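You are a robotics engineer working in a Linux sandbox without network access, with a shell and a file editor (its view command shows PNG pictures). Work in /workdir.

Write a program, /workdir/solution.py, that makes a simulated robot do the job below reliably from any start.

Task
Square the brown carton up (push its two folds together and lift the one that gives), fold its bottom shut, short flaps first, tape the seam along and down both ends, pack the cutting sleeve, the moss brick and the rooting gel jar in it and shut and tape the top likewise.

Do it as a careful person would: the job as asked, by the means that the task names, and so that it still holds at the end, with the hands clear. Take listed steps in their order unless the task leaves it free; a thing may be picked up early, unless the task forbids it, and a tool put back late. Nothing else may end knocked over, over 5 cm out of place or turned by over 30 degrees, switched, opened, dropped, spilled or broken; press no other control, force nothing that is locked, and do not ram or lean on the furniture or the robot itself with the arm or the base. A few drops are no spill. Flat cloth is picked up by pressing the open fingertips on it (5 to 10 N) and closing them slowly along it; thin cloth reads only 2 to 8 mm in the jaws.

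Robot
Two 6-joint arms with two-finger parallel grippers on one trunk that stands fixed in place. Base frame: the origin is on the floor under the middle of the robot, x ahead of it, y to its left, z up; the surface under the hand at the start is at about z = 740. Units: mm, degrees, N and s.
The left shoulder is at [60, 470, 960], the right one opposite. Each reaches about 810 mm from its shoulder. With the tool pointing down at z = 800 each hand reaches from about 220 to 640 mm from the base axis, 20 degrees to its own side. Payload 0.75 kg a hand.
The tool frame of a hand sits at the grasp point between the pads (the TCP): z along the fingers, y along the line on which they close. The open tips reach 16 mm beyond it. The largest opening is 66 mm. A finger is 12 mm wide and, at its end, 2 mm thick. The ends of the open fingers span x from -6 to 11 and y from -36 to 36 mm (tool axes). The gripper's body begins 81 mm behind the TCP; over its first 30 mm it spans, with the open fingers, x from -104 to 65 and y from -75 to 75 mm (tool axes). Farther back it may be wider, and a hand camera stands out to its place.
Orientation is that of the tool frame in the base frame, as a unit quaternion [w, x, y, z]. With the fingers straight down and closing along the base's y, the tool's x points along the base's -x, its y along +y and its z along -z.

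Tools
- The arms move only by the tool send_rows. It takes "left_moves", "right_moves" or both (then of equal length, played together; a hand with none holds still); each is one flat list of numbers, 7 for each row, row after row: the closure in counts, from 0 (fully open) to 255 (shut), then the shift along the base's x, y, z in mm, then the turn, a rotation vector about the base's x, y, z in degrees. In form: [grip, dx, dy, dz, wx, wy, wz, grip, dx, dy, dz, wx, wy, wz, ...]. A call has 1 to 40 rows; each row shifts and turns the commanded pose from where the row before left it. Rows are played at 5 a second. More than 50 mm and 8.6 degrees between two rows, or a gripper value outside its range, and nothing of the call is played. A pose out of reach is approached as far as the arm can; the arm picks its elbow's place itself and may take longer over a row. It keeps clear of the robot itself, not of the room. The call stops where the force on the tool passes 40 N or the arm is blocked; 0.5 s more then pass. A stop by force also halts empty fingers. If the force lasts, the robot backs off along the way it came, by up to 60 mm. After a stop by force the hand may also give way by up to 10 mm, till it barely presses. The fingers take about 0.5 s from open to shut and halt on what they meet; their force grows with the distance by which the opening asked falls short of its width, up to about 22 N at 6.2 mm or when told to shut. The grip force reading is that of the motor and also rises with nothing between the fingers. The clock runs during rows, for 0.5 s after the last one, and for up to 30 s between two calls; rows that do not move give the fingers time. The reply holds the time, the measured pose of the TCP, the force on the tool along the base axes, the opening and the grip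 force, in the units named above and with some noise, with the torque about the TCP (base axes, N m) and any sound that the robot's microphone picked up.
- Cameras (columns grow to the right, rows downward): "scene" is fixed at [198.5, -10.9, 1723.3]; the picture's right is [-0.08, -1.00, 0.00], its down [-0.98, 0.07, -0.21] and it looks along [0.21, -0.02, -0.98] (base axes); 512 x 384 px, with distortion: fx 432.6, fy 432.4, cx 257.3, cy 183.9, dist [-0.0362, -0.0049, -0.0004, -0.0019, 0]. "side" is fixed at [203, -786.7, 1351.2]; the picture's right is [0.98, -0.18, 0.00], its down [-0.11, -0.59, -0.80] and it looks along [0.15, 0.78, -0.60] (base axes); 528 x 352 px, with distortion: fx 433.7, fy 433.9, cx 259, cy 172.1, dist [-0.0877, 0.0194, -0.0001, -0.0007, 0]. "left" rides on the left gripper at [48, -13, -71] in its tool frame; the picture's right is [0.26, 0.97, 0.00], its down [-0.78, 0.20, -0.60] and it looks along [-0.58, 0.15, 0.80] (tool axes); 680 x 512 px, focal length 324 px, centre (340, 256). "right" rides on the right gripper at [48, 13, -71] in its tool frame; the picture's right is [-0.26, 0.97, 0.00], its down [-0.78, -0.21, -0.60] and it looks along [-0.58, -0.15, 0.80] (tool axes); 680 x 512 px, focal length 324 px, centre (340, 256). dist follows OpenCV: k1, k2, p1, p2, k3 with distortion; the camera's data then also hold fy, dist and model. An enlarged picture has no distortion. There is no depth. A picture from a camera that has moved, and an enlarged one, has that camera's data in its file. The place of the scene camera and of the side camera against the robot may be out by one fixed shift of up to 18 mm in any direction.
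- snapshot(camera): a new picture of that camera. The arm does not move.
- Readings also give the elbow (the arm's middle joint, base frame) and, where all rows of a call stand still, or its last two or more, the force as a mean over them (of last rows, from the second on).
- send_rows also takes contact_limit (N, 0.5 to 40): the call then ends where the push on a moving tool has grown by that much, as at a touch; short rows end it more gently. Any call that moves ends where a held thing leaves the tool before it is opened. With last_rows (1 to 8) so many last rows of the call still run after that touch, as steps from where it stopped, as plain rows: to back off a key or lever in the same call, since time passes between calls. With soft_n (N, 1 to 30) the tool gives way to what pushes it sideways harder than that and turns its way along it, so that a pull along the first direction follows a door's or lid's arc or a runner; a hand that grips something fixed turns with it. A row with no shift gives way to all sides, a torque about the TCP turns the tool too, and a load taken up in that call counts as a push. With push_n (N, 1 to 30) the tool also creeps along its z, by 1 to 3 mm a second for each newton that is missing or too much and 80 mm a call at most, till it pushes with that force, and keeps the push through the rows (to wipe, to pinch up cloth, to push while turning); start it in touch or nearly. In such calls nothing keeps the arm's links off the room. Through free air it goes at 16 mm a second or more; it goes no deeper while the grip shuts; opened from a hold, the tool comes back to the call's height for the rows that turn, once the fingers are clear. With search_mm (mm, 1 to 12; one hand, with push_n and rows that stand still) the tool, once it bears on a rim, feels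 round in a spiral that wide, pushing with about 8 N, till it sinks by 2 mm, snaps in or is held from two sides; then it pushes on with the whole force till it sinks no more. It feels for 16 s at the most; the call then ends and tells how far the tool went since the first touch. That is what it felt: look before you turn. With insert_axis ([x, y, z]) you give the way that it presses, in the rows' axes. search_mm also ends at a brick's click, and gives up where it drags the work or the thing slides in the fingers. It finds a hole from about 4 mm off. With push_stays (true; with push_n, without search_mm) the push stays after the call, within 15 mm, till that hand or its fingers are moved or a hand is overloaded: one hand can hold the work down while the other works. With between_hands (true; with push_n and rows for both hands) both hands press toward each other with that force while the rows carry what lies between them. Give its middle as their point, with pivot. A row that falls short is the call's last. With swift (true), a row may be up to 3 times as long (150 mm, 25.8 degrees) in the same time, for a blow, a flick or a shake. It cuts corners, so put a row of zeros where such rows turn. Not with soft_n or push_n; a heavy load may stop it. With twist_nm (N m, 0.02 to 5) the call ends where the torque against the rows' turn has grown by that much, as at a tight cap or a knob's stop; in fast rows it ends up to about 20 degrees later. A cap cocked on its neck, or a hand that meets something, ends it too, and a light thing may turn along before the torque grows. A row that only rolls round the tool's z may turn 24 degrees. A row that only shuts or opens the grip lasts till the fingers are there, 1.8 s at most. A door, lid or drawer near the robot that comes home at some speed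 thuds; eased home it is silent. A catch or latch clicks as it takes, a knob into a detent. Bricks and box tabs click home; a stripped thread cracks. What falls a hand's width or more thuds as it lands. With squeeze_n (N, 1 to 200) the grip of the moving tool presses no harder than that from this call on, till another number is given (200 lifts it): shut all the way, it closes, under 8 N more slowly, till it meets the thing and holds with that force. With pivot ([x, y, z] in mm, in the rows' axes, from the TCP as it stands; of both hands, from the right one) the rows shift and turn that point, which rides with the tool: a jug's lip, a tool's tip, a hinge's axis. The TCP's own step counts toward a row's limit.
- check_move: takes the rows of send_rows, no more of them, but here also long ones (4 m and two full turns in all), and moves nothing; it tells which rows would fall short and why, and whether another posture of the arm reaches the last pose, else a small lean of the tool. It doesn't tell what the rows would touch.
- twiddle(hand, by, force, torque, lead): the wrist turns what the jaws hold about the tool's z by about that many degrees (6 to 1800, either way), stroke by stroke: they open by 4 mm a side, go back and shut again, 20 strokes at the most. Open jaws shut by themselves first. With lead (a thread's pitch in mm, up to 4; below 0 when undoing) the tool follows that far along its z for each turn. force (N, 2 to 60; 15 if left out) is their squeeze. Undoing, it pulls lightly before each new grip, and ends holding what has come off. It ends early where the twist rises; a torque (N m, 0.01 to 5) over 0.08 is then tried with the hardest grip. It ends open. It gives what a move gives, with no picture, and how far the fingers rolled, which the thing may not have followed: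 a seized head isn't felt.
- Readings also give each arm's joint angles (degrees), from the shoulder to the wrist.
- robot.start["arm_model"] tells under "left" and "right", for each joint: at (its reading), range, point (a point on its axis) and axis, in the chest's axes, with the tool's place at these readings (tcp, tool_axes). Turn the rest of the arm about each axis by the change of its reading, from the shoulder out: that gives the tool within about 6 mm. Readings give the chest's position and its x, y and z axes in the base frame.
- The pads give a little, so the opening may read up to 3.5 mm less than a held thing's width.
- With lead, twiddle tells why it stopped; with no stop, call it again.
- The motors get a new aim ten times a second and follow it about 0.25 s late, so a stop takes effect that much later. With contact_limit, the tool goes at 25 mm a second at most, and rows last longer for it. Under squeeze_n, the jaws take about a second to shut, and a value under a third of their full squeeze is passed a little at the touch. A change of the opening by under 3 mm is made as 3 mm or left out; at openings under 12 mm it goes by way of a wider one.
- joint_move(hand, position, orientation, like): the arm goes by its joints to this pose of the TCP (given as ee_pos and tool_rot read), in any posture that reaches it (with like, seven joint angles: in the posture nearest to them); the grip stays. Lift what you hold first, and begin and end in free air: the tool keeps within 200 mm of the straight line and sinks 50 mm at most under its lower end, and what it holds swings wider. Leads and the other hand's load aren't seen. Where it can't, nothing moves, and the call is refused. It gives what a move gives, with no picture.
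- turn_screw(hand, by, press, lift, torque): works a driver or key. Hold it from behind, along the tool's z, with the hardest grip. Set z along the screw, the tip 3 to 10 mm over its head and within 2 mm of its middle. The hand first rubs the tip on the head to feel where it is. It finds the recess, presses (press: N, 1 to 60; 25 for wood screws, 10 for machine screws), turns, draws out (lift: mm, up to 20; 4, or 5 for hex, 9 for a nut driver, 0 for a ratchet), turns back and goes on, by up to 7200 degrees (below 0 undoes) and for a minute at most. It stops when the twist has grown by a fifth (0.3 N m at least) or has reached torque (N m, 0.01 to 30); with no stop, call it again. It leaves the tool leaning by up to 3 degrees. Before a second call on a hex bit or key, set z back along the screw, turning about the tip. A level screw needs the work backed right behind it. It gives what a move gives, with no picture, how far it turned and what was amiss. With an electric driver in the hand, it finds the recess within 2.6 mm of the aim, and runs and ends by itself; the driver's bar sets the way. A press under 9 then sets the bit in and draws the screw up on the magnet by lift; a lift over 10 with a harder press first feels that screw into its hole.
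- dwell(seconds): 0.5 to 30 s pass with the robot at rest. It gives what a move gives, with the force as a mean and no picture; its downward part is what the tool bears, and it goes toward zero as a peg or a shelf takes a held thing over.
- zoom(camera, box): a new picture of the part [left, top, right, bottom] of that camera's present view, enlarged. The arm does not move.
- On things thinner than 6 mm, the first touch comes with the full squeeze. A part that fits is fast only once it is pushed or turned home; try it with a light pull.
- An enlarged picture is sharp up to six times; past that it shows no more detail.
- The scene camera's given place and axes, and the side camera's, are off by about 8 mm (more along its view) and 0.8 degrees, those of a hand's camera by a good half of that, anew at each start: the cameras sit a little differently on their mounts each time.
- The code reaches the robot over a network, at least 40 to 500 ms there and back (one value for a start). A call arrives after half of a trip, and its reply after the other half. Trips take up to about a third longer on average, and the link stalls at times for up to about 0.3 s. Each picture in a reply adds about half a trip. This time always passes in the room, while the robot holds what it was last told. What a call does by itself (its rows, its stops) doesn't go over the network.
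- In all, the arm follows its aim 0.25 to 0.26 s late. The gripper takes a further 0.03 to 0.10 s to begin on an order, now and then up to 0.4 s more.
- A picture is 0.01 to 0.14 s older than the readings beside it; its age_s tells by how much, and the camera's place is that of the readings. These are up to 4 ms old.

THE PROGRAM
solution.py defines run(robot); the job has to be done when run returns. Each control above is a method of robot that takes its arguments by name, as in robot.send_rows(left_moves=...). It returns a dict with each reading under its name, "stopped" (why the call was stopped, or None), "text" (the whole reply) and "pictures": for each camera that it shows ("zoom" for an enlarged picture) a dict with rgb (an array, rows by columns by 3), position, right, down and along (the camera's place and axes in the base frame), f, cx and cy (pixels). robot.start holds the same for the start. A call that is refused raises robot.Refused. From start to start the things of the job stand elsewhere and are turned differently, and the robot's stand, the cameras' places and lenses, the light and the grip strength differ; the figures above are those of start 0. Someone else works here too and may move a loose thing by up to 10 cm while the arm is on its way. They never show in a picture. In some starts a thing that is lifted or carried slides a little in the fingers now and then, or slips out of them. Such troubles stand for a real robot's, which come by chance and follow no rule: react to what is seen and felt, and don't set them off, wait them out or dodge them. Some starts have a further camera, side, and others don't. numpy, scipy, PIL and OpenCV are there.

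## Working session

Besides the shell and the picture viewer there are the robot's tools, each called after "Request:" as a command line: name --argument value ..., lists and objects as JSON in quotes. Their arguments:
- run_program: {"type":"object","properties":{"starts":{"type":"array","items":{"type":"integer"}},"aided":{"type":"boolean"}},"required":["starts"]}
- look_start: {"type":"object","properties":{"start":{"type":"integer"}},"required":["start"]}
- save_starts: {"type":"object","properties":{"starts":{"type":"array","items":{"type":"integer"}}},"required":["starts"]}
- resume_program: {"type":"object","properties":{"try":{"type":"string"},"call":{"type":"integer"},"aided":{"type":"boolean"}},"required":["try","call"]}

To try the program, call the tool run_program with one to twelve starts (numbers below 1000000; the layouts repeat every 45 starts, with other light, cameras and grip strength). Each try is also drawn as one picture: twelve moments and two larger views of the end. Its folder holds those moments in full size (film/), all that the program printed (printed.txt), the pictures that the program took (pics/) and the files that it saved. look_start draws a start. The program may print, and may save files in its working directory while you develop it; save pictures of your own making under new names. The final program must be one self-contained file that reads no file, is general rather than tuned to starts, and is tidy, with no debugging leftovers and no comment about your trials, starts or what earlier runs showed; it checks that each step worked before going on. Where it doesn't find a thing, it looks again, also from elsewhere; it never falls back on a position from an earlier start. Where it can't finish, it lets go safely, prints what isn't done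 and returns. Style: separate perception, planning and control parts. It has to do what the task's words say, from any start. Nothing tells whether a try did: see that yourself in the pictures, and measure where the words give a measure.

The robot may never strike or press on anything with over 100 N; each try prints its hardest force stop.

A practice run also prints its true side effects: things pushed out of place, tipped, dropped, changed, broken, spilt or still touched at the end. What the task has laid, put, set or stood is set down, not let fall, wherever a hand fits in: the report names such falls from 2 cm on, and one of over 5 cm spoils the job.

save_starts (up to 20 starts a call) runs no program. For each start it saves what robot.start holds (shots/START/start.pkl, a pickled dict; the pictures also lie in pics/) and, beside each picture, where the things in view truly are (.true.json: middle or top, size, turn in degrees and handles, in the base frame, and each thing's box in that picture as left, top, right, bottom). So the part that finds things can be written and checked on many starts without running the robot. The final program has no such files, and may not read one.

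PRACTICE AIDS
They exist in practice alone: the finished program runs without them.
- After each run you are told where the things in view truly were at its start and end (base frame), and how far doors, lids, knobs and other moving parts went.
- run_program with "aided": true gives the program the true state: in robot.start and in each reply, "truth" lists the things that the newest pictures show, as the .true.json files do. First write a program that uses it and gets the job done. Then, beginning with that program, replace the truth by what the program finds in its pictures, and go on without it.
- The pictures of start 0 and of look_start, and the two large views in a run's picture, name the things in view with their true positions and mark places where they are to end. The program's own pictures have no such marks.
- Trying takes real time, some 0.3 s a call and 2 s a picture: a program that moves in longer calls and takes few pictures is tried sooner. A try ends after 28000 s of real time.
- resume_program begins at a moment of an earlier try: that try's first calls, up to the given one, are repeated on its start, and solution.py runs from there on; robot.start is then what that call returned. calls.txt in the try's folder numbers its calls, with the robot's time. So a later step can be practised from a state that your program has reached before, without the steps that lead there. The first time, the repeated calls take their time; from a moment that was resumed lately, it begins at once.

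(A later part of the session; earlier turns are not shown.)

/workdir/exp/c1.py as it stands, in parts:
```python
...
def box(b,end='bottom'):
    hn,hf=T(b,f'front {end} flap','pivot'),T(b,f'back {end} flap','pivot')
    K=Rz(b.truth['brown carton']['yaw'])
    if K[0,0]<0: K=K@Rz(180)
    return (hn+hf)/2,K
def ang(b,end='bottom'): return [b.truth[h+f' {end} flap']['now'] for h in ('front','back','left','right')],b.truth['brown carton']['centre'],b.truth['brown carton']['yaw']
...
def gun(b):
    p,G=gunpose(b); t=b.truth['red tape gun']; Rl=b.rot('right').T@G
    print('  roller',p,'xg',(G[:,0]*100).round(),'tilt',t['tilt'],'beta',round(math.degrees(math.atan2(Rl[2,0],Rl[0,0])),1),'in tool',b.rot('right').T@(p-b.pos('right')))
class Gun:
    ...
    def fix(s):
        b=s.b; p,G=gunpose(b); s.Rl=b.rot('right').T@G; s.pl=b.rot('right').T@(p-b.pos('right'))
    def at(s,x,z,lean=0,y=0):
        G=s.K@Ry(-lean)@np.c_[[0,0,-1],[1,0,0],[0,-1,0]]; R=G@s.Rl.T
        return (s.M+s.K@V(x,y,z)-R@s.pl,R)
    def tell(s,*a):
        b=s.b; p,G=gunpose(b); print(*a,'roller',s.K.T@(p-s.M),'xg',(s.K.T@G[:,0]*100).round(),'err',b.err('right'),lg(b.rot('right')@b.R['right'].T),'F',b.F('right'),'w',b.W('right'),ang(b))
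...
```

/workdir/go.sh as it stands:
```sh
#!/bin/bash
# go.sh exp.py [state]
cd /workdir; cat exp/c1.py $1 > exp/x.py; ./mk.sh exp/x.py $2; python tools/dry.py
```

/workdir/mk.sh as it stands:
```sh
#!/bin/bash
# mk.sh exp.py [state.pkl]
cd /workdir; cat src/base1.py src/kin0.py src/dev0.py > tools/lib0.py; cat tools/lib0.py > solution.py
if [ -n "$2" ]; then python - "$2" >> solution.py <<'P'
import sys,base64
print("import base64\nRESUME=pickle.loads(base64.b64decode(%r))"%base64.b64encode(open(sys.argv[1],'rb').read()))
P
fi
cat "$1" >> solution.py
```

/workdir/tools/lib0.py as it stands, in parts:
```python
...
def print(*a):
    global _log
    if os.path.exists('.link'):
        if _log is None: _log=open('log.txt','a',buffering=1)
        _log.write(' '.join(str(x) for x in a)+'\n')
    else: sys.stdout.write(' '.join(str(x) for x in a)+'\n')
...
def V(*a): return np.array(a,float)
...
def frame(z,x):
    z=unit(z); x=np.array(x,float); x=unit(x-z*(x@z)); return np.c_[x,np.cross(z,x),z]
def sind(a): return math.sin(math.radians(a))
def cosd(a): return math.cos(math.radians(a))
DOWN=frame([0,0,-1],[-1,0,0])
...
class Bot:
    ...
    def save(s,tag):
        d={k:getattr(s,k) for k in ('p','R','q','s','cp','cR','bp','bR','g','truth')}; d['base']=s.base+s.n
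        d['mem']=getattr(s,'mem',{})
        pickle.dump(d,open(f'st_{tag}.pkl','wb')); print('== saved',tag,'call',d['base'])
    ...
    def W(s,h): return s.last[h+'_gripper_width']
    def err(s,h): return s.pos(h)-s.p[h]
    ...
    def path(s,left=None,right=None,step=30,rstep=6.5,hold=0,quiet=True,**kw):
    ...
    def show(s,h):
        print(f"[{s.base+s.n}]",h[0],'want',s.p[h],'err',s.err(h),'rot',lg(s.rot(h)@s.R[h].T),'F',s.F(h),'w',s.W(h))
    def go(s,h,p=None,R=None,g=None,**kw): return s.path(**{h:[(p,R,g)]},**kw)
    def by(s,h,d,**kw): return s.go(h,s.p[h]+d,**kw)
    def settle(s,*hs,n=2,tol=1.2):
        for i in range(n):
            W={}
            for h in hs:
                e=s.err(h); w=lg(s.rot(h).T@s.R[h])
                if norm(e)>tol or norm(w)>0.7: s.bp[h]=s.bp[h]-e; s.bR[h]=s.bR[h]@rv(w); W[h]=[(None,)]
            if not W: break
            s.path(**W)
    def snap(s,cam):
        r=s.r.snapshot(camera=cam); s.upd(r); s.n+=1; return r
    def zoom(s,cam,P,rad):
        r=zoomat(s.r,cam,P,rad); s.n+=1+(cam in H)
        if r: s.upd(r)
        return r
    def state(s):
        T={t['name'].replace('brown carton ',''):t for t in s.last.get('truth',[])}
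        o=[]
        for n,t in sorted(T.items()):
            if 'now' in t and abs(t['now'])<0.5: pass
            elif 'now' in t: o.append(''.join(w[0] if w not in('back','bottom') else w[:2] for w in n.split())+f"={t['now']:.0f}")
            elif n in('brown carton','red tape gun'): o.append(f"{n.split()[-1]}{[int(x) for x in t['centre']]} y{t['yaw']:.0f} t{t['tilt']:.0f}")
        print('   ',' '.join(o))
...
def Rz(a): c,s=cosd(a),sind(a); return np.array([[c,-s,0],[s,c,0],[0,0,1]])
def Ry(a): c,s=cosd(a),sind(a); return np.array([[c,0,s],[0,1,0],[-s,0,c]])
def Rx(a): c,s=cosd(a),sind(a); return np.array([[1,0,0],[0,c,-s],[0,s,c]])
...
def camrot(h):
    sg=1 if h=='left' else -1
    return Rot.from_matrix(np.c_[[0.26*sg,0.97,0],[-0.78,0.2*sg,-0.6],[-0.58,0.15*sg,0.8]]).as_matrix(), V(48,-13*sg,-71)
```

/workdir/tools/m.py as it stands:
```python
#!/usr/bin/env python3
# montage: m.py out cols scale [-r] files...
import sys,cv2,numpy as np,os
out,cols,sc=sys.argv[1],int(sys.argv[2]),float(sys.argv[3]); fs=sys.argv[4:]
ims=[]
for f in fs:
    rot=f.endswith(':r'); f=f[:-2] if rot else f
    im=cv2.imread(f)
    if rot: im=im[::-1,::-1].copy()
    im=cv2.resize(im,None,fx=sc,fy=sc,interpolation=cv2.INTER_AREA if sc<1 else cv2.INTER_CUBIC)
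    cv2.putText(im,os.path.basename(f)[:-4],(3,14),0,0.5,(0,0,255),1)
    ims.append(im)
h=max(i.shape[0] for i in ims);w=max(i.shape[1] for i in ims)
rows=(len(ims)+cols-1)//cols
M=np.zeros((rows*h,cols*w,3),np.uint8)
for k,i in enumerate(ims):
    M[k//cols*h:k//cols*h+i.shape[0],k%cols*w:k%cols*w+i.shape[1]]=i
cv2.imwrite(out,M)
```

View /workdir/view/a.png

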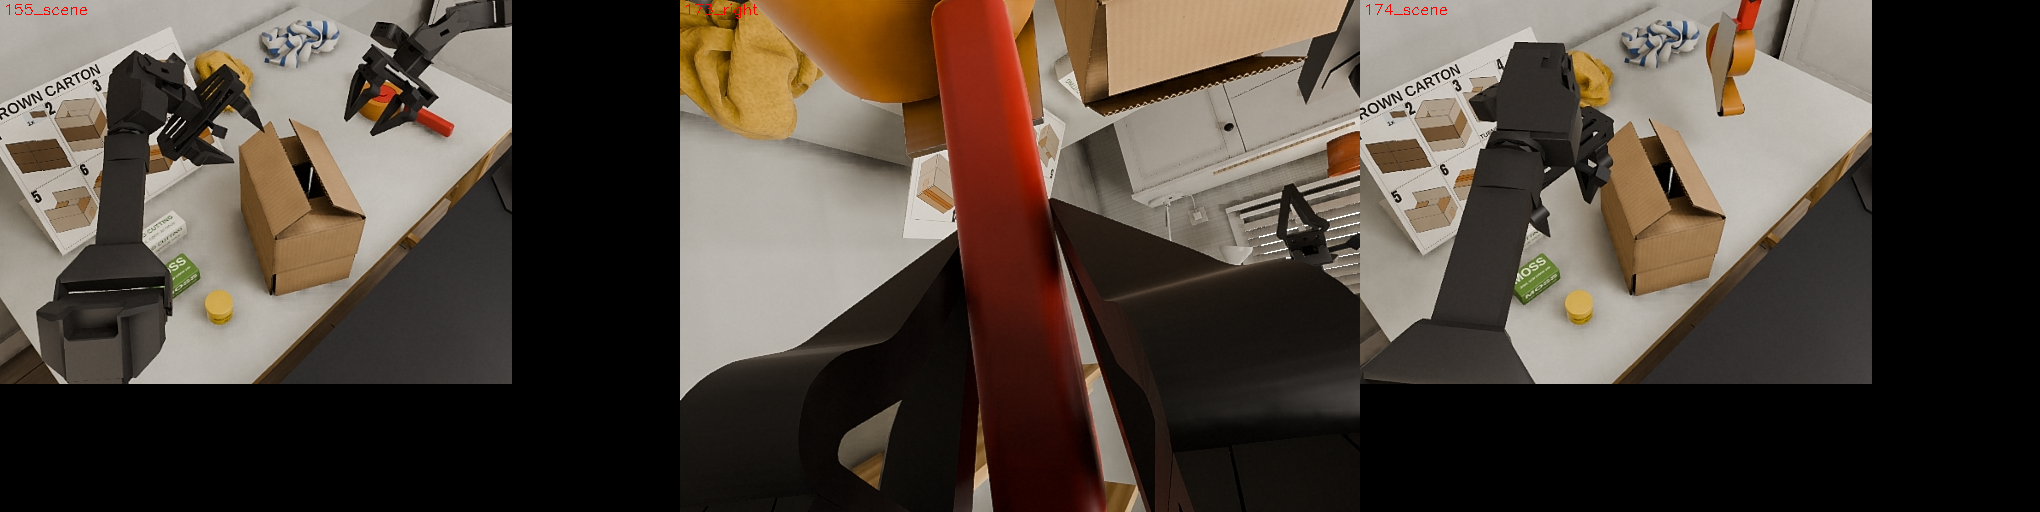

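```bash
cd /workdir; cat >> exp/c1.py <<'E'
def shut(b,M,K,end='bottom'):
    R=K@Ry(-35)@DOWN
    tip=lambda z,g=0:(M+K@V(-40,0,z)-R@V(0,0,16),R,g)
    b.path(left=[tip(110),tip(70)]); b.settle('left')
    for z,g in ((40,0),(25,30),(10,60),(-5,90),(-18,90)):
        b.path(left=[tip(z,g)],step=5,ramp=True); print(z,b.err('left'),b.W('left'),ang(b,end))
E
cat > exp/e21.py <<'E'
def run(robot):
    b=Bot(robot); b.snap('scene'); b.state()
    M,K=box(b); shut(b,M,K); b.snap('left'); M,K=box(b); g=Gun(b,M,K)
    b.path(right=[g.at(150,-55,0,-200),g.at(150,-55,0,-100)]); b.settle('right'); b.snap('scene'); g.fix(); g.tell('above')
    b.path(right=[g.at(150,-55,0)],step=15); b.settle('right'); g.tell('beside'); b.save('beside')
    for x,z,l in ((135,-55,0),(125,-55,0),(115,-55,0),(115,-35,0),(115,-15,0),(115,0,0),(114,10,0),(100,10,0),(70,9,0),(40,9,0),(15,9,0)):
        b.path(right=[g.at(x,z,l)],step=4); g.tell(x,z)
        if (x,z) in((115,-15),(70,9)): b.zoom('side',M+K@V(110,0,0),110)
    b.snap('left'); b.snap('right'); b.save('half')
    b.by('left',K@V(-15,0,40),step=8); b.by('left',K@V(0,110,30)); g.tell('off')
    b.path(right=[g.at(-80,9,0)],step=5); g.tell()
    R=K@frame([-0.2,-cosd(40),-sind(40)],[0,0,-1])
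    tip=lambda z:(M+K@V(0,48,z)-R@V(0,0,16),R,255)
    b.path(left=[tip(45)]); b.path(left=[tip(-10)],step=6); b.show('left'); b.save('pin')
    for x,z,l in ((-105,10,0),(-120,10,3),(-124,0,10),(-122,-12,22),(-118,-25,33),(-116,-40,35),(-116,-58,35)):
        b.path(right=[g.at(x,z,l)],step=3,rstep=2); g.tell(x,z)
    b.zoom('scene',M+K@V(-110,0,-20),90)
    for x,z,l in ((-128,-58,22),(-134,-58,10),(-160,-58,5)):
        b.path(right=[g.at(x,z,l)],step=3,rstep=2); g.tell(x,z)
    b.path(right=[g.at(-160,-50,0,-150)],step=10); g.tell(); b.zoom('scene',M+K@V(-60,0,-20),150); b.zoom('side',M+K@V(60,0,0),150)
    b.save('cut')
E
./go.sh exp/e21.py runs/039_start43/st_gun.pkl
```

```text
-18 [0. 0. 0.] 66.0 ([50.9, 52.6, 88.0, 99.1], [415.0, -22.0, 866.0], 152.0)
above roller [ 167.  -215.6  -21.9] xg [ -4.  13. -99.] err [0. 0. 0.] [-0. -0.  0.] F [-0.3 -0.2  0.8] w 66.0 ([50.9, 52.6, 88.0, 99.1], [415.0, -22.0, 866.0], 152.0)
Traceback (most recent call last):
  File "/workdir/tools/dry.py", line 20, in <module>
    try: G['run'](Fake()); print('dry ok')
         ~~~~~~~~^^^^^^^^
  File "<string>", line 240, in run
  File "<string>", line 82, in path
  File "<string>", line 64, in aim
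RuntimeError: unreachable right [ 578.   -61.4 1055.4]
```

```bash
cd /workdir; sed -i "s/^        b=s.b; p,G=gunpose(b); s.Rl=/        if __name__=='dry' and hasattr(s,'Rl'): return\n        b=s.b; p,G=gunpose(b); s.Rl=/" exp/c1.py; ./go.sh exp/e21.py runs/039_start43/st_gun.pkl
```

```text
off roller [ 167.  -215.6  -21.9] xg [ -4.  13. -99.] err [0. 0. 0.] [-0. -0.  0.] F [-0.3 -0.2  0.8] w 66.0 ([50.9, 52.6, 88.0, 99.1], [415.0, -22.0, 866.0], 152.0)
roller [ 167.  -215.6  -21.9] xg [ -4.  13. -99.] err [0. 0. 0.] [-0. -0.  0.] F [-0.3 -0.2  0.8] w 66.0 ([50.9, 52.6, 88.0, 99.1], [415.0, -22.0, 866.0], 152.0)
Traceback (most recent call last):
  File "/workdir/tools/dry.py", line 20, in <module>
    try: G['run'](Fake()); print('dry ok')
         ~~~~~~~~^^^^^^^^
  File "<string>", line 250, in run
  File "<string>", line 82, in path
  File "<string>", line 64, in aim
RuntimeError: unreachable left [409.4 -38.  972.1]
```

```bash
cd /workdir; sed -i "s/frame(\[-0.2,-cosd(40)/frame([0.25,-cosd(40)/" exp/e21.py; ./go.sh exp/e21.py runs/039_start43/st_gun.pkl
```

```text
dry ok
```

Request:
resume_program --try "039_start43" --call 138 --aided true

```text
start 43: the program ran to its end; ended at 384 s after 54 calls; force stops 0; side effects: swap carton front bottom is still touched; tape gun is still touched; picture: runs/040_start43/film.png
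truly, at the start (base frame, mm): brown carton middle [430.0, -145.0, 742.0], turned -90.0 degrees; cutting sleeve middle [560.0, 120.0, 759.0], turned -90.0 degrees; brown carton inside top [385.0, -145.0, 818.0], turned -90.0 degrees; moss brick middle [460.0, 120.0, 756.0], turned -90.0 degrees; rooting gel jar middle [360.0, 120.0, 760.0], turned -90.0 degrees; brown carton front bottom flap middle [341.0, -145.0, 742.0], turned to 0.0 degrees (shut 90.0, open 0.0); brown carton left bottom flap middle [345.0, -110.0, 748.0], turned to 0.0 degrees (shut 90.0, open 0.0); brown carton back bottom flap middle [341.0, -295.0, 751.0], turned to 0.0 degrees (shut 90.0, open 0.0); brown carton left wall middle [430.0, -110.0, 748.0], turned to 2.0 degrees (shut 90.0, open 0.0); brown carton back wall middle [430.0, -295.0, 751.0], turned to 178.0 degrees (shut 90.0, open 0.0); brown carton front top flap middle [519.0, -145.0, 742.0], turned to 0.0 degrees (shut 90.0, open 0.0); brown carton left top flap middle [515.0, -110.0, 748.0], turned to 0.0 degrees (shut 90.0, open 0.0); brown carton back top flap middle [519.0, -295.0, 751.0], turned to 0.0 degrees (shut 90.0, open 0.0); red tape gun middle [470.0, -560.0, 769.0], turned 0.0 degrees
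truly, at the end (base frame, mm): brown carton middle [422.0, -24.0, 866.0], turned 154.0 degrees; cutting sleeve middle [560.0, 120.0, 759.0], turned -90.0 degrees; brown carton inside top [388.0, -93.0, 911.0], turned 154.0 degrees; moss brick middle [465.0, 140.0, 756.0], turned -91.0 degrees; rooting gel jar middle [360.0, 120.0, 760.0], turned -90.0 degrees; brown carton front bottom flap middle [405.0, -58.0, 917.0], turned to 90.3 degrees (shut 90.0, open 0.0); brown carton left bottom flap middle [453.0, -124.0, 913.0], turned to 90.0 degrees (shut 90.0, open 0.0); brown carton back bottom flap middle [368.0, -126.0, 917.0], turned to 89.8 degrees (shut 90.0, open 0.0); brown carton right bottom flap middle [320.0, -60.0, 907.0], turned to 99.2 degrees (shut 90.0, open 0.0); red tape gun middle [214.0, -175.0, 1006.0], turned 154.0 degrees; brown carton right wall middle [286.0, -43.0, 866.0], turned to 88.6 degrees (shut 90.0, open 0.0); brown carton left wall middle [487.0, -141.0, 866.0], turned to 88.6 degrees (shut 90.0, open 0.0); brown carton back wall middle [351.0, -160.0, 866.0], turned to 91.4 degrees (shut 90.0, open 0.0); brown carton front top flap middle [422.0, -24.0, 778.0], turned to 0.5 degrees (shut 90.0, open 0.0); brown carton right top flap middle [286.0, -43.0, 782.0], turned to -0.0 degrees (shut 90.0, open 0.0); brown carton left top flap middle [487.0, -141.0, 782.0], turned to 0.1 degrees (shut 90.0, open 0.0)
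truly, parts that move: brown carton front bottom flap turns from 90 (shut) to 0 (open) degrees: 0 at the start, -0.9 to 90.4 on the way, 90.3 at the end; brown carton left bottom flap turns from 90 (shut) to 0 (open) degrees: 0 at the start, 0 to 95.2 on the way, 90 at the end; brown carton back bottom flap turns from 90 (shut) to 0 (open) degrees: 0 at the start, -1.4 to 90.5 on the way, 89.8 at the end; brown carton left wall turns from 90 (shut) to 0 (open) degrees: 2 at the start, 2 to 89.9 on the way, 88.6 at the end; brown carton back wall turns from 90 (shut) to 0 (open) degrees: 178 at the start, 90.1 to 178 on the way, 91.4 at the end; brown carton front top flap turns from 90 (shut) to 0 (open) degrees: 0 at the start, -2.1 to 1.3 on the way, 0.5 at the end; brown carton left top flap turns from 90 (shut) to 0 (open) degrees: 0 at the start, 0 to 0.1 on the way, 0.1 at the end; brown carton back top flap turns from 90 (shut) to 0 (open) degrees: 0 at the start, -0.3 to 3.3 on the way, 3.2 at the end
```

```bash
cd /workdir; R=$(ls -d runs/* | sort -V | tail -1); cut -c1-200 $R/log.txt; tools/m.py view/a.png 4 0.75 $(ls $R/pics/*.png | grep -E 'zoom|left|right')
```

```text
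    babof=53 baw=90 carton[415, -22, 866] y152 t90 fbof=51 ftf=-1 lbof=88 lw=90 gun[465, -400, 1033] y84 t97 rbof=99 rw=90
40 [3.8 0.2 1.7] 66.0 ([55.2, 52.6, 88.0, 99.1], [415.0, -22.0, 866.0], 152.0)
25 [ 3.5 -1.   7.3] 58.0 ([66.7, 58.8, 88.4, 99.1], [416.0, -21.0, 866.0], 152.0)
10 [ 3.8 -2.1  9.3] 49.7 ([80.0, 74.1, 89.2, 99.1], [416.0, -22.0, 866.0], 152.0)
-5 [ 3.9 -2.1 13.8] 42.5 ([90.3, 86.3, 90.0, 99.1], [416.0, -22.0, 866.0], 152.0)
-18 [ 3.2 -5.8 26.7] 42.9 ([90.3, 86.4, 90.0, 99.1], [416.0, -25.0, 866.0], 152.0)
above roller [ 150.2 -103.9  -55.6] xg [  -1.   -1. -100.] err [ 0.6 -1.1 -0.4] [ 0.3  0.3 -0.1] F [-8.6 -1.  -7.7] w 21.8 ([90.4, 86.3, 90.2, 99.1], [416.0, -26.0, 866.0], 152.0)
beside roller [152.7   0.6 -59. ] xg [   0.   -1. -100.] err [ 2.5  1.  -2.7] [ 0.1 -0.1 -0.1] F [12.1  5.6  0.5] w 21.8 ([90.4, 86.3, 90.2, 99.1], [416.0, -26.0, 866.0], 152.0)
== saved beside call 155
135 -55 roller [140.4   1.8 -60.6] xg [   1.   -0. -100.] err [ 3.2  0.9 -4.6] [ 0.2 -0.1 -0. ] F [14.2  5.5  0.4] w 21.8 ([90.4, 86.3, 90.2, 99.1], [416.0, -26.0, 866.0], 152.0)
125 -55 roller [129.9  -0.9 -59.3] xg [   1.   -1. -100.] err [ 3.7  1.1 -3.5] [ 0.1  0.1 -0. ] F [13.9  6.9 -0.6] w 21.8 ([90.4, 86.3, 90.2, 99.1], [416.0, -26.0, 866.0], 152.0)
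115 -55 roller [128.7  -1.4 -60.1] xg [   2.   -0. -100.] err [ 6.5 -2.9 -3.1] [-0.6 -0.7 -0. ] F [14.9  5.4  0.3] w 21.8 ([90.4, 86.3, 90.2, 99.1], [416.0, -26.0, 866.0], 152.0)
115 -35 roller [127.2  -2.5 -40.2] xg [   3.   -1. -100.] err [ 4.4 -3.1 -3.9] [-0.5 -0.7  0.1] F [ -8.   -6.4 -11. ] w 21.8 ([90.4, 86.3, 90.2, 99.1], [416.0, -26.0, 866.0], 152.0)
115 -15 roller [128.5  -1.8 -15.6] xg [   3.   -0. -100.] err [ 3.5 -2.7  0.8] [-0.3 -1.   0.1] F [-10.7  -6.6 -11.9] w 21.8 ([90.4, 86.3, 90.2, 99.1], [416.0, -26.0, 866.0], 152.0)
115 0 roller [128.1  -0.9  -0.6] xg [   3.    0. -100.] err [ 3.3 -2.3  1.3] [-0.2 -0.9  0.1] F [ -9.8  -6.7 -12.5] w 21.8 ([90.4, 86.3, 90.2, 99.1], [416.0, -26.0, 866.0], 152.0)
114 10 roller [120.9   0.7   9.1] xg [   2.    0. -100.] err [1.4 0.1 0.9] [ 0.2 -0.2 -0.1] F [-12.8  -6.5 -12.4] w 21.8 ([90.4, 86.3, 90.2, 99.1], [416.0, -26.0, 866.0], 152.0)
100 10 roller [122.   -0.9   6.7] xg [   5.   -0. -100.] err [ 7.9 -3.6 -0.9] [-0.5 -1.3 -0.2] F [15.8  4.   4.9] w 21.8 ([90.4, 86.3, 90.3, 99.1], [416.0, -26.0, 866.0], 152.0)
70 9 roller [122.2  -2.1   6.6] xg [ 17.  -0. -99.] err [ 9.2 -6.1  2.7] [-0.7 -2.6  0.1] F [15.8  4.1  5.2] w 23.1 ([90.4, 86.3, 90.8, 99.1], [416.0, -26.0, 866.0], 152.0)
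40 9 roller [82.2 -6.  13.7] xg [ 13.  -2. -99.] err [ 7.7 -4.2  9.2] [ 0.1 -2.7 -0.1] F [10.4  5.9  5.1] w 23.7 ([90.4, 90.1, 92.1, 99.1], [416.0, -26.0, 866.0], 152.0)
15 9 roller [18.5 -8.  14.4] xg [  -1.   -3. -100.] err [ 2.6 -0.3  7.6] [ 0.8 -1.1 -0.4] F [9.4 6.5 7.1] w 21.8 ([90.4, 89.9, 92.2, 99.1], [416.0, -26.0, 866.0], 152.0)
== saved half call 170
off roller [16.9 -7.5 13.5] xg [  -1.   -3. -100.] err [1.5 0.1 7.1] [ 0.9 -0.9 -0.5] F [8.  4.4 4.6] w 21.8 ([90.3, 89.9, 90.0, 99.1], [415.0, -20.0, 866.0], 153.0)
roller [-72.6  -6.3  14. ] xg [   0.   -3. -100.] err [ 3.2 -0.1  7.6] [ 1.1 -1.2 -0.5] F [7.5 7.8 7.4] w 21.8 ([90.3, 89.9, 90.0, 99.1], [415.0, -20.0, 866.0], 153.0)
[175] l want [403.2 -38.3 917. ] err [ 3.2 -2.6 13.9] rot [-1.5 -0.5  0.5] F [ 1.1 -1.7  8.6] w 0.0
== saved pin call 175
-105 10 roller [-100.1   -6.8   14.4] xg [  -1.   -3. -100.] err [2.9 1.3 6.5] [ 1.  -0.8 -0.2] F [7.1 7.6 4.7] w 21.8 ([90.3, 89.9, 90.0, 99.1], [415.0, -20.0, 866.0], 153.0)
-120 10 roller [-118.2  -12.2   11.4] xg [   4.   -5. -100.] err [0.8 0.  3.2] [ 0.7 -0.1 -0.3] F [ 0.2  0.5 -6.3] w 21.8 ([90.3, 89.9, 90.0, 99.1], [415.0, -20.0, 866.0], 153.0)
-124 0 roller [-125.4   -7.2    2.1] xg [ 15.  -3. -99.] err [-0.9  2.5  3.6] [ 1.2  0.3 -0.4] F [-0.6  1.3 -0.3] w 21.8 ([90.3, 89.9, 90.0, 99.1], [415.0, -20.0, 866.0], 153.0)
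-122 -12 roller [-126.3   -6.8  -13.6] xg [ 34.  -2. -94.] err [-1.2  1.1  2. ] [ 1.3  0.6 -0.1] F [-0.7 -0.3 -2. ] w 22.0 ([90.3, 89.9, 90.0, 99.1], [415.0, -20.0, 866.0], 153.0)
-118 -25 roller [-126.9   -4.   -23.3] xg [ 49.  -1. -87.] err [-2.9  0.9  7.1] [1.6 0.4 0.7] F [-2.  -0.6  2.7] w 22.4 ([90.3, 89.8, 90.0, 99.1], [415.0, -20.0, 866.0], 153.0)
-116 -40 roller [-124.1   -2.9  -23.6] xg [ 54.  -1. -84.] err [-5.4  3.9 19.8] [ 2.7 -0.9  1.8] F [-4.5  4.2 11.4] w 22.4 ([90.3, 89.8, 90.0, 99.1], [415.0, -20.0, 866.0], 153.0)
-116 -58 roller [-126.3   -3.1  -24.6] xg [ 56.  -2. -83.] err [-11.    8.4  32.5] [ 4.5 -2.   2.8] F [-9.8 12.7 23.8] w 22.0 ([90.3, 89.8, 90.0, 102.0], [415.0, -20.0, 866.0], 153.0)
-128 -58 roller [-145.    -3.8  -56.5] xg [ 30.  -2. -95.] err [-4.9  4.3  5.4] [1.7 0.2 0.2] F [-2.3 11.6  2.8] w 22.6 ([90.3, 89.8, 90.0, 99.3], [422.0, -24.0, 866.0], 154.0)
-134 -58 roller [-157.    -5.4  -45.7] xg [   8.   -2. -100.] err [-6.   3.7 13.4] [ 2.8  0.2 -0.2] F [-2.5 10.8  7.3] w 22.8 ([90.3, 89.8, 90.0, 99.2], [422.0, -24.0, 866.0], 154.0)
-160 -58 roller [-173.    -5.9  -47.6] xg [   1.   -2. -100.] err [-0.6  1.8  9.9] [ 1.7 -0.6  0. ] F [0.1 6.  2.8] w 22.8 ([90.3, 89.9, 90.0, 99.2], [422.0, -24.0, 866.0], 154.0)
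roller [-161.7 -147.5  -49.8] xg [  -4.    1. -100.] err [2.8 1.7 0.7] [-0.1 -0.7 -0.4] F [ 2.2  8.9 -1.9] w 22.8 ([90.3, 89.8, 90.0, 99.2], [422.0, -24.0, 866.0], 154.0)
== saved cut call 189
```

View /workdir/view/a.png

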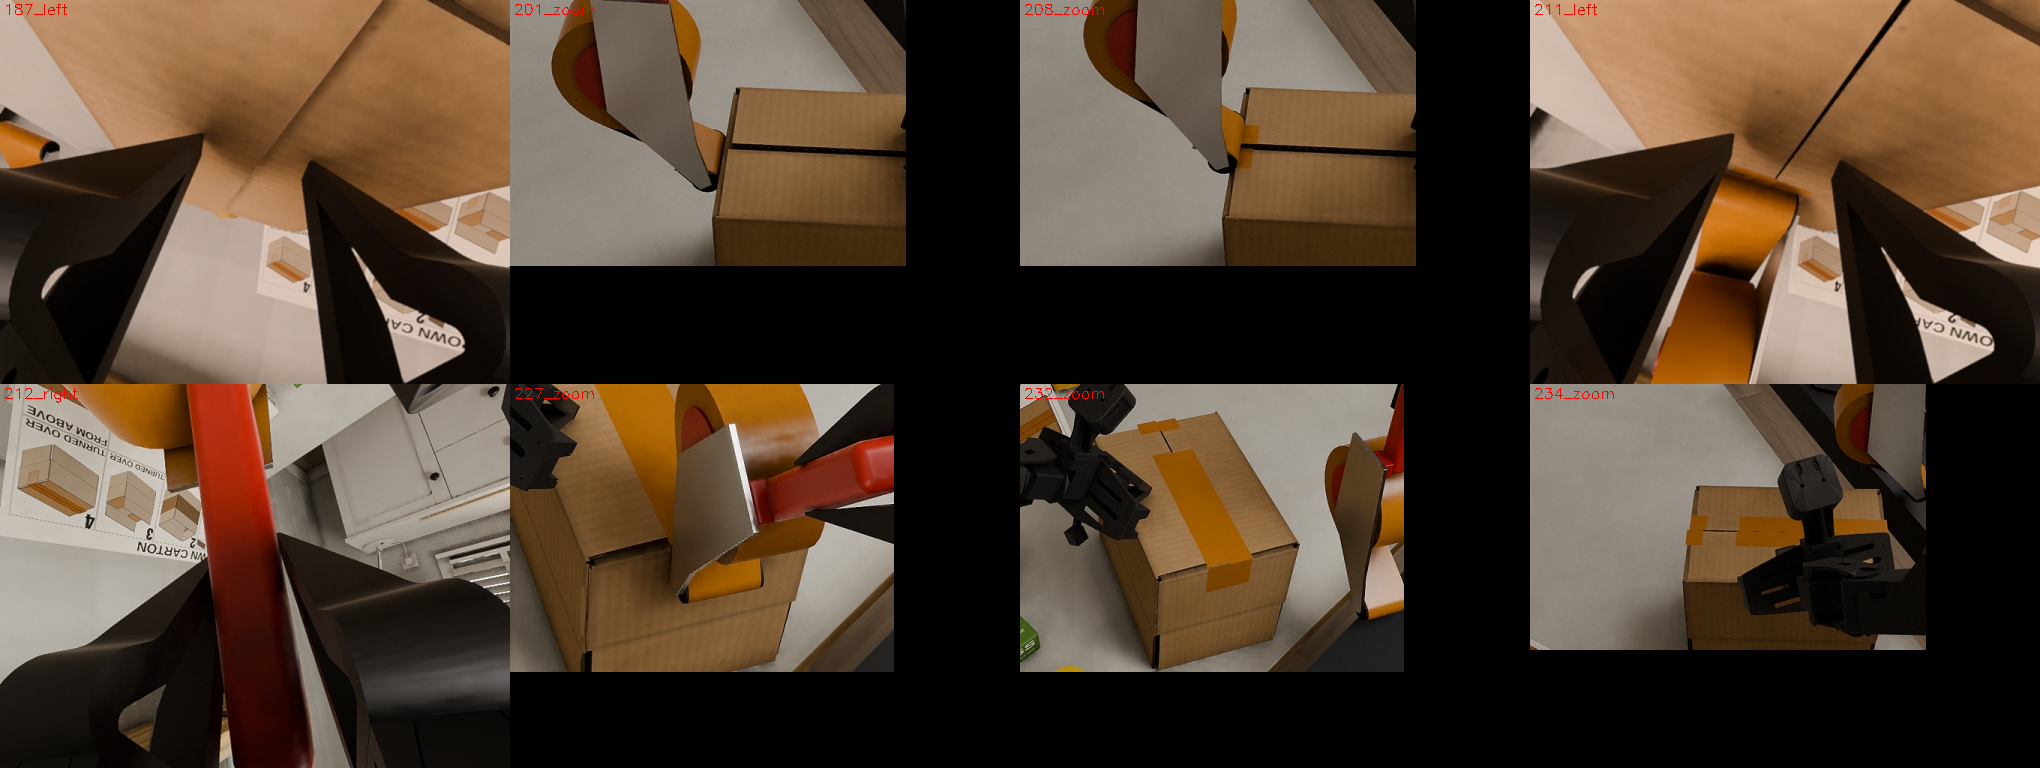

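```bash
cd /workdir; cat > exp/e22.py <<'E'
def run(robot):
    b=Bot(robot); b.snap('scene'); b.state()
    M,K=box(b); g=Gun(b,M,K)
    for x,z,l in ((-105,10,0),(-120,11,3),(-127,4,15),(-126,-3,35),(-123,-10,50),(-120,-25,52),(-119,-40,52),(-119,-60,52)):
        b.path(right=[g.at(x,z,l)],step=3,rstep=2); g.tell(x,z)
    for x,z,l in ((-124,-60,40),(-130,-60,30),(-160,-60,20)):
        b.path(right=[g.at(x,z,l)],step=3,rstep=2); g.tell(x,z)
    b.path(right=[g.at(-160,50,0),g.at(-100,50,0,-100),g.at(100,50,0,-100),g.at(105,35,0)],step=15); g.tell(); b.zoom('scene',M+K@V(-60,0,-20),150)
    for x,z,l in ((105,11,0),(80,11,0),(45,11,0),(45,40,0)):
        b.path(right=[g.at(x,z,l)],step=4,rstep=2); g.tell(x,z)
    b.path(right=[g.at(45,50,0,-200)],step=10); b.by('left',K@V(0,30,60)); b.zoom('side',M+K@V(60,0,0),150)
    b.save('taped')
    b.path(left=[(M+K@V(100,130,120),K@frame([0.6,-0.3,-1],[0,0,-1]),0),(M+K@V(190,80,60),K@frame([0.6,-0.7,-0.7],[1,0,0])),]); b.snap('left')
E
./go.sh exp/e22.py runs/040_start43/st_pin.pkl
```

```text
45 40 roller [-72.  -12.9  14. ] xg [   0.   -3. -100.] err [0. 0. 0.] [-0.  0.  0.] F [-0.3 -0.2  0.8] w 66.0 ([90.3, 89.9, 90.0, 99.1], [415.0, -20.0, 866.0], 153.0)
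== saved taped call 196
Traceback (most recent call last):
  File "/workdir/tools/dry.py", line 20, in <module>
    try: G['run'](Fake()); print('dry ok')
         ~~~~~~~~^^^^^^^^
  File "<string>", line 249, in run
  File "<string>", line 82, in path
  File "<string>", line 64, in aim
RuntimeError: unreachable left [ 526.6  -17.1 1037. ]
```

```bash
cd /workdir; cat >> exp/c1.py <<'E'
def putback(b):
    p0,y=b.mem['p0'],b.mem['y']; G=Rz(y)
    b.go('right',[450,-420,1130],Rz(-25)@Rx(47)@Rz(90)@DOWN,step=20)
    b.path(right=[([470,-480,1110],Rz(a)@DOWN) for a in (65,0,-45,-90,-135)]+[([480,-540,1080],Rz(y-160)@DOWN)],step=15); gun(b)
    arc=lambda a:(p0+G@V(226*(1-cosd(a))*0.9,0,226*sind(a)),Rz(y-180)@DOWN)
    b.path(right=[(arc(65)[0]+[0,0,30],arc(0)[1])],step=15); gun(b)
    for a in (60,45,30,15,0): b.path(right=[arc(a)],step=12); gun(b); b.show('right')
    b.go('right',g=0,hold=2); b.by('right',[0,0,120]); b.state()
E
python - <<'P'
s=open('/workdir/exp/e22.py').read()
s=s[:s.index("    b.path(left=[(M+K@V(100,130")]+"""    putback(b); b.path(right=[([450,-450,1000],Rz(-90)@DOWN),([450,-450,1000],DOWN)])
    Rc,pc=camrot('right'); C=frame(K@V(-1,0.6,-0.7),K@V(-0.6,-1,0)); R=C@Rc.T
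    b.go('right',M+K@V(230,-100,60)-R@pc,R); b.snap('right'); b.save('back')
"""
open('/workdir/exp/e22.py','w').write(s)
P
./go.sh exp/e22.py runs/040_start43/st_pin.pkl
```

```text
dry ok
```

Request:
resume_program --try "040_start43" --call 175 --aided true

```text
start 43: the program crashed; ended at 346 s after 1 calls; force stops 0; side effects: swap carton back is still touched; tape gun is still touched; picture: runs/041_start43/film.png
truly, at the start (base frame, mm): brown carton middle [430.0, -145.0, 742.0], turned -90.0 degrees; cutting sleeve middle [560.0, 120.0, 759.0], turned -90.0 degrees; brown carton inside top [385.0, -145.0, 818.0], turned -90.0 degrees; moss brick middle [460.0, 120.0, 756.0], turned -90.0 degrees; rooting gel jar middle [360.0, 120.0, 760.0], turned -90.0 degrees; brown carton front bottom flap middle [341.0, -145.0, 742.0], turned to 0.0 degrees (shut 90.0, open 0.0); brown carton left bottom flap middle [345.0, -110.0, 748.0], turned to 0.0 degrees (shut 90.0, open 0.0); brown carton back bottom flap middle [341.0, -295.0, 751.0], turned to 0.0 degrees (shut 90.0, open 0.0); brown carton left wall middle [430.0, -110.0, 748.0], turned to 2.0 degrees (shut 90.0, open 0.0); brown carton back wall middle [430.0, -295.0, 751.0], turned to 178.0 degrees (shut 90.0, open 0.0); brown carton front top flap middle [519.0, -145.0, 742.0], turned to 0.0 degrees (shut 90.0, open 0.0); brown carton left top flap middle [515.0, -110.0, 748.0], turned to 0.0 degrees (shut 90.0, open 0.0); brown carton back top flap middle [519.0, -295.0, 751.0], turned to 0.0 degrees (shut 90.0, open 0.0); red tape gun middle [470.0, -560.0, 769.0], turned 0.0 degrees
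truly, at the end (base frame, mm): brown carton middle [359.0, 103.0, 868.0], turned 118.0 degrees; cutting sleeve middle [560.0, 120.0, 759.0], turned -90.0 degrees; brown carton inside top [290.0, 68.0, 912.0], turned 118.0 degrees; moss brick middle [465.0, 140.0, 756.0], turned -91.0 degrees; rooting gel jar middle [372.0, 135.0, 760.0], turned -105.0 degrees; brown carton front bottom flap middle [331.0, 90.0, 941.0], turned to 52.9 degrees (shut 90.0, open 0.0); brown carton left bottom flap middle [325.0, -1.0, 915.0], turned to 88.8 degrees (shut 90.0, open 0.0); brown carton back bottom flap middle [252.0, 41.0, 941.0], turned to 52.3 degrees (shut 90.0, open 0.0); red tape gun middle [362.0, -91.0, 1046.0], turned -45.0 degrees; brown carton left wall middle [344.0, -34.0, 868.0], turned to 92.4 degrees (shut 90.0, open 0.0); brown carton right bottom flap middle [259.0, 132.0, 907.0], turned to 98.9 degrees (shut 90.0, open 0.0); brown carton back wall middle [226.0, 27.0, 866.0], turned to 87.6 degrees (shut 90.0, open 0.0); brown carton left top flap middle [345.0, -35.0, 783.0], turned to 0.1 degrees (shut 90.0, open 0.0); brown carton front top flap middle [360.0, 103.0, 779.0], turned to 0.3 degrees (shut 90.0, open 0.0); brown carton right wall middle [241.0, 164.0, 866.0], turned to 92.4 degrees (shut 90.0, open 0.0); brown carton back top flap middle [228.0, 26.0, 778.0], turned to 0.8 degrees (shut 90.0, open 0.0)
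truly, parts that move: brown carton front bottom flap turns from 90 (shut) to 0 (open) degrees: 0 at the start, 0 to 90.4 on the way, 52.9 at the end; brown carton left bottom flap turns from 90 (shut) to 0 (open) degrees: 0 at the start, 0 to 90.2 on the way, 88.8 at the end; brown carton back bottom flap turns from 90 (shut) to 0 (open) degrees: 0 at the start, 0 to 86.4 on the way, 52.3 at the end; brown carton left wall turns from 90 (shut) to 0 (open) degrees: 2 at the start, 2 to 92.4 on the way, 92.4 at the end; brown carton back wall turns from 90 (shut) to 0 (open) degrees: 178 at the start, 87.6 to 178 on the way, 87.6 at the end; brown carton front top flap turns from 90 (shut) to 0 (open) degrees: 0 at the start, -1.8 to 0.5 on the way, 0.3 at the end; brown carton left top flap turns from 90 (shut) to 0 (open) degrees: 0 at the start, 0 to 0.1 on the way, 0.1 at the end; brown carton back top flap turns from 90 (shut) to 0 (open) degrees: 0 at the start, 0 to 3.3 on the way, 0.8 at the end
Traceback (most recent call last):
  File "solution.py", line 249, in run
    b.path(right=[g.at(x,z,l)],step=3,rstep=2); g.tell(x,z)
    ~~~~~~^^^^^^^^^^^^^^^^^^^^^^^^^^^^^^^^^^^^
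  File "solution.py", line 82, in path
    rr={h:s.aim(h,p+d*k/n,rv(w*k/n)@R) for h,(p,R,d,w,g0,g) in seg.items()}
          ~~~~~^^^^^^^^^^^^^^^^^^^^^^^
  File "solution.py", line 64, in aim
    if q is None: raise RuntimeError(f'unreachable {h} {p}')
                  ^^^^^^^^^^^^^^^^^^^^^^^^^^^^^^^^^^^^^^^^^^
RuntimeError: unreachable right [ 292.    72.4 1179.7]
```

```bash
cd /workdir; R=$(ls -d runs/* | sort -V | tail -1); cut -c1-170 $R/log.txt; tools/m.py view/a.png 3 1 $(ls $R/pics/*.png | grep -E 'zoom|left|right')
```

```text
    babof=52 batf=1 baw=88 carton[359, 103, 868] y118 t90 fbof=53 lbof=89 lw=92 gun[362, -91, 1046] y-45 t89 rbof=99 rw=92Traceback (most recent call last):
  File "/workdir/tools/m.py", line 13, in <module>
    h=max(i.shape[0] for i in ims);w=max(i.shape[1] for i in ims)
ValueError: max() iterable argument is empty
```

View /workdir/view/a.png

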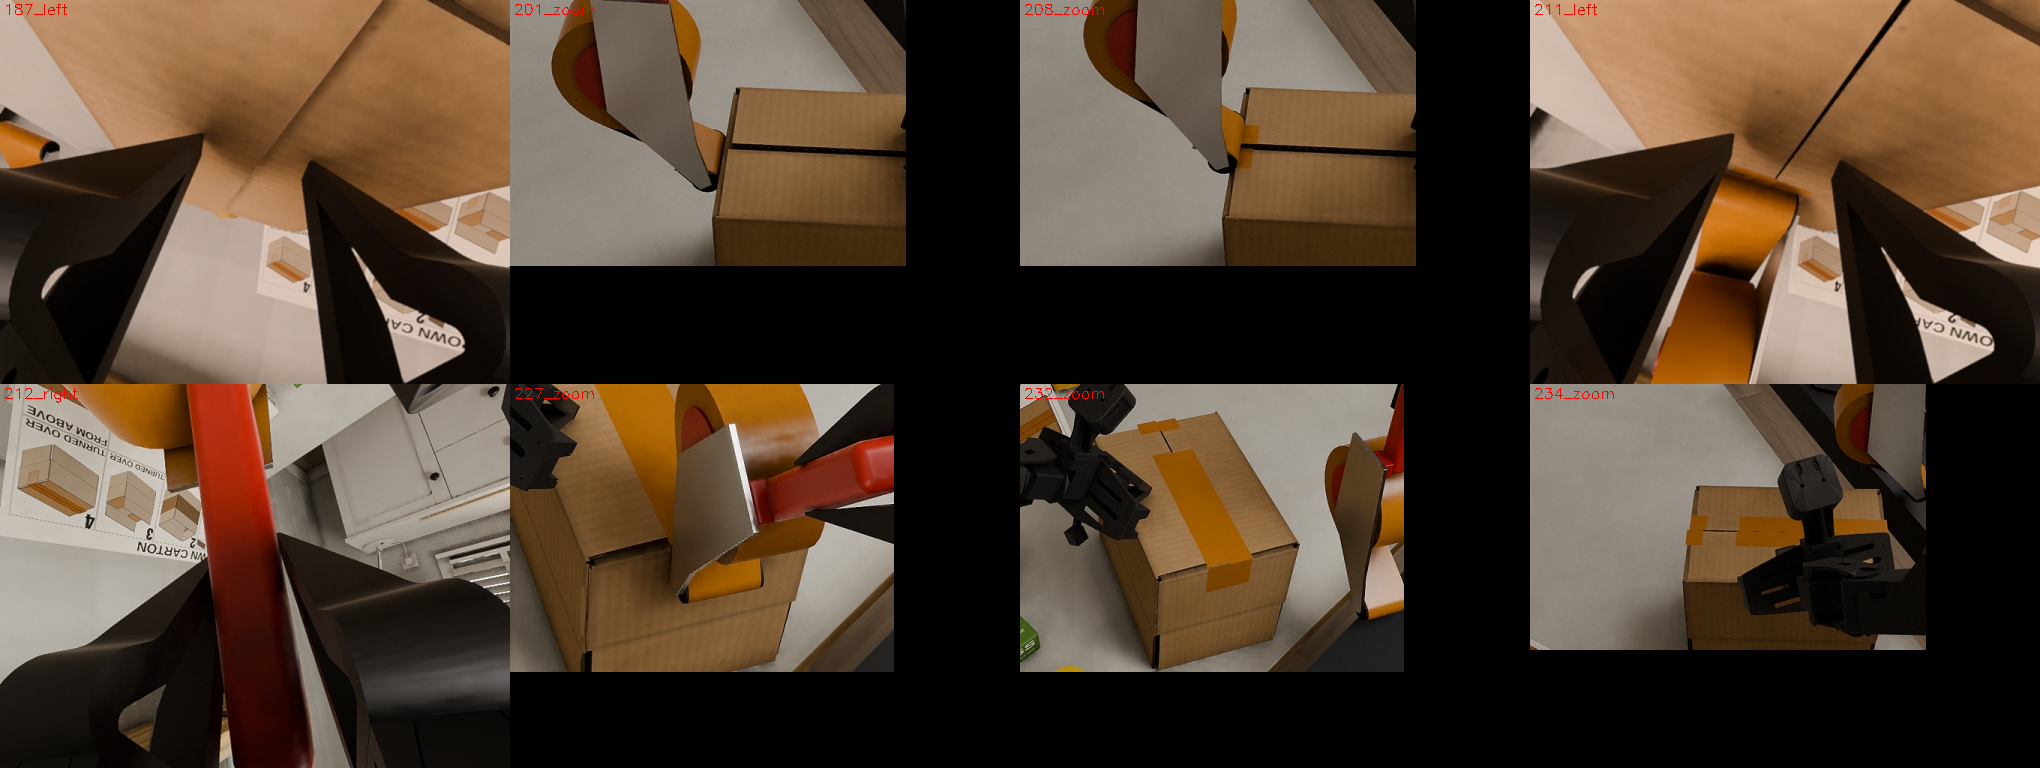

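```bash
cd /workdir; ls runs/041_start43/film; wc -l runs/04[01]_start43/calls.txt; sed -n '165,178p' runs/040_start43/calls.txt | cut -c1-120; echo; sed -n '165,178p' runs/041_start43/calls.txt | cut -c1-120; python -c "
import cv2;a=cv2.imread('runs/041_start43/film.png');print(a.shape);cv2.imwrite('view/a.png',cv2.resize(a,None,fx=0.8,fy=0.8))"
```

```text
00_300s.png
01_300s.png
02_318s.png
03_318s.png
04_318s.png
05_335s.png
06_335s.png
07_346s.png
08_346s.png
09_346s.png
10_346s.png
11_346s.png
 192 runs/040_start43/calls.txt
 176 runs/041_start43/calls.txt
 368 total
165 330.9 s send_rows
166 333.1 s send_rows
167 333.2 s snapshot
168 333.4 s zoom
169 335.6 s send_rows
170 337.6 s send_rows
171 337.7 s snapshot
172 337.8 s snapshot
173 339.8 s send_rows
174 341.1 s send_rows
175 345.6 s send_rows
176 348.5 s send_rows
177 351.1 s send_rows
178 353.5 s send_rows

165 330.8 s send_rows
166 333.0 s send_rows
167 333.1 s snapshot
168 333.2 s zoom
169 335.5 s send_rows
170 337.6 s send_rows
171 337.7 s snapshot
172 337.8 s snapshot
173 339.7 s send_rows
174 341.1 s send_rows
175 345.6 s send_rows
176 345.6 s snapshot
(1000, 1280, 3)
```

View /workdir/view/a.png

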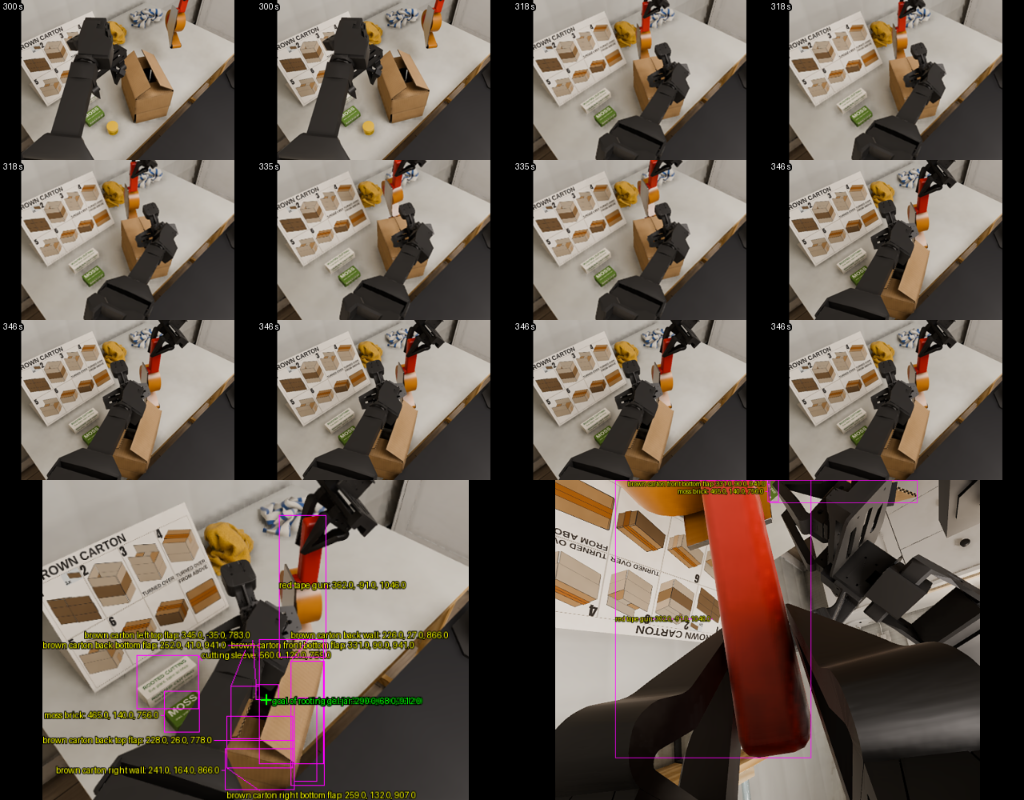

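```bash
cd /workdir; cat > exp/e22.py <<'E'
def run(robot):
    b=Bot(robot); b.snap('scene'); b.state()
    M,K=box(b); g=Gun(b,M,K)
    def roll(*L,**k):
        for x,z,l in L: b.path(right=[g.at(x,z,l)],step=4,rstep=2,**k); g.tell(x,z)
    roll((130,-60,0),(117,-60,0),(117,-5,0),(110,13,0),(103,27,0),(103,9,0),(60,9,0),(15,9,0))
    b.by('left',K@V(-15,0,40),step=8); b.by('left',K@V(0,110,30))
    roll((-80,9,0))
    R=K@frame([0.25,-cosd(40),-sind(40)],[0,0,-1])
    tip=lambda z:(M+K@V(0,52,z)-R@V(0,0,16),R,255)
    b.path(left=[tip(45)]); b.path(left=[tip(-10)],step=6); b.show('left'); b.save('pin')
    roll((-105,10,0),(-120,11,3),(-127,4,15),(-126,-3,35),(-123,-10,50),(-120,-25,52),(-119,-40,52),(-119,-60,52),(-124,-60,40),(-130,-60,30),(-160,-60,20))
    b.path(right=[g.at(-160,-40,0,-100),g.at(-100,0,0,-250)],step=15); b.by('left',K@V(0,60,60)); b.zoom('scene',M+K@V(-60,0,-20),150)
    b.save('taped')
    putback(b); b.path(right=[([450,-450,1000],Rz(-90)@DOWN),([450,-450,1000],DOWN)])
    Rc,pc=camrot('right'); C=frame(K@V(-1,0.6,-0.7),K@V(-0.6,-1,0)); R=C@Rc.T
    b.go('right',M+K@V(230,-100,60)-R@pc,R); b.snap('right'); b.save('back')
E
./go.sh exp/e22.py runs/040_start43/st_beside.pkl
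```

```text
dry ok
```

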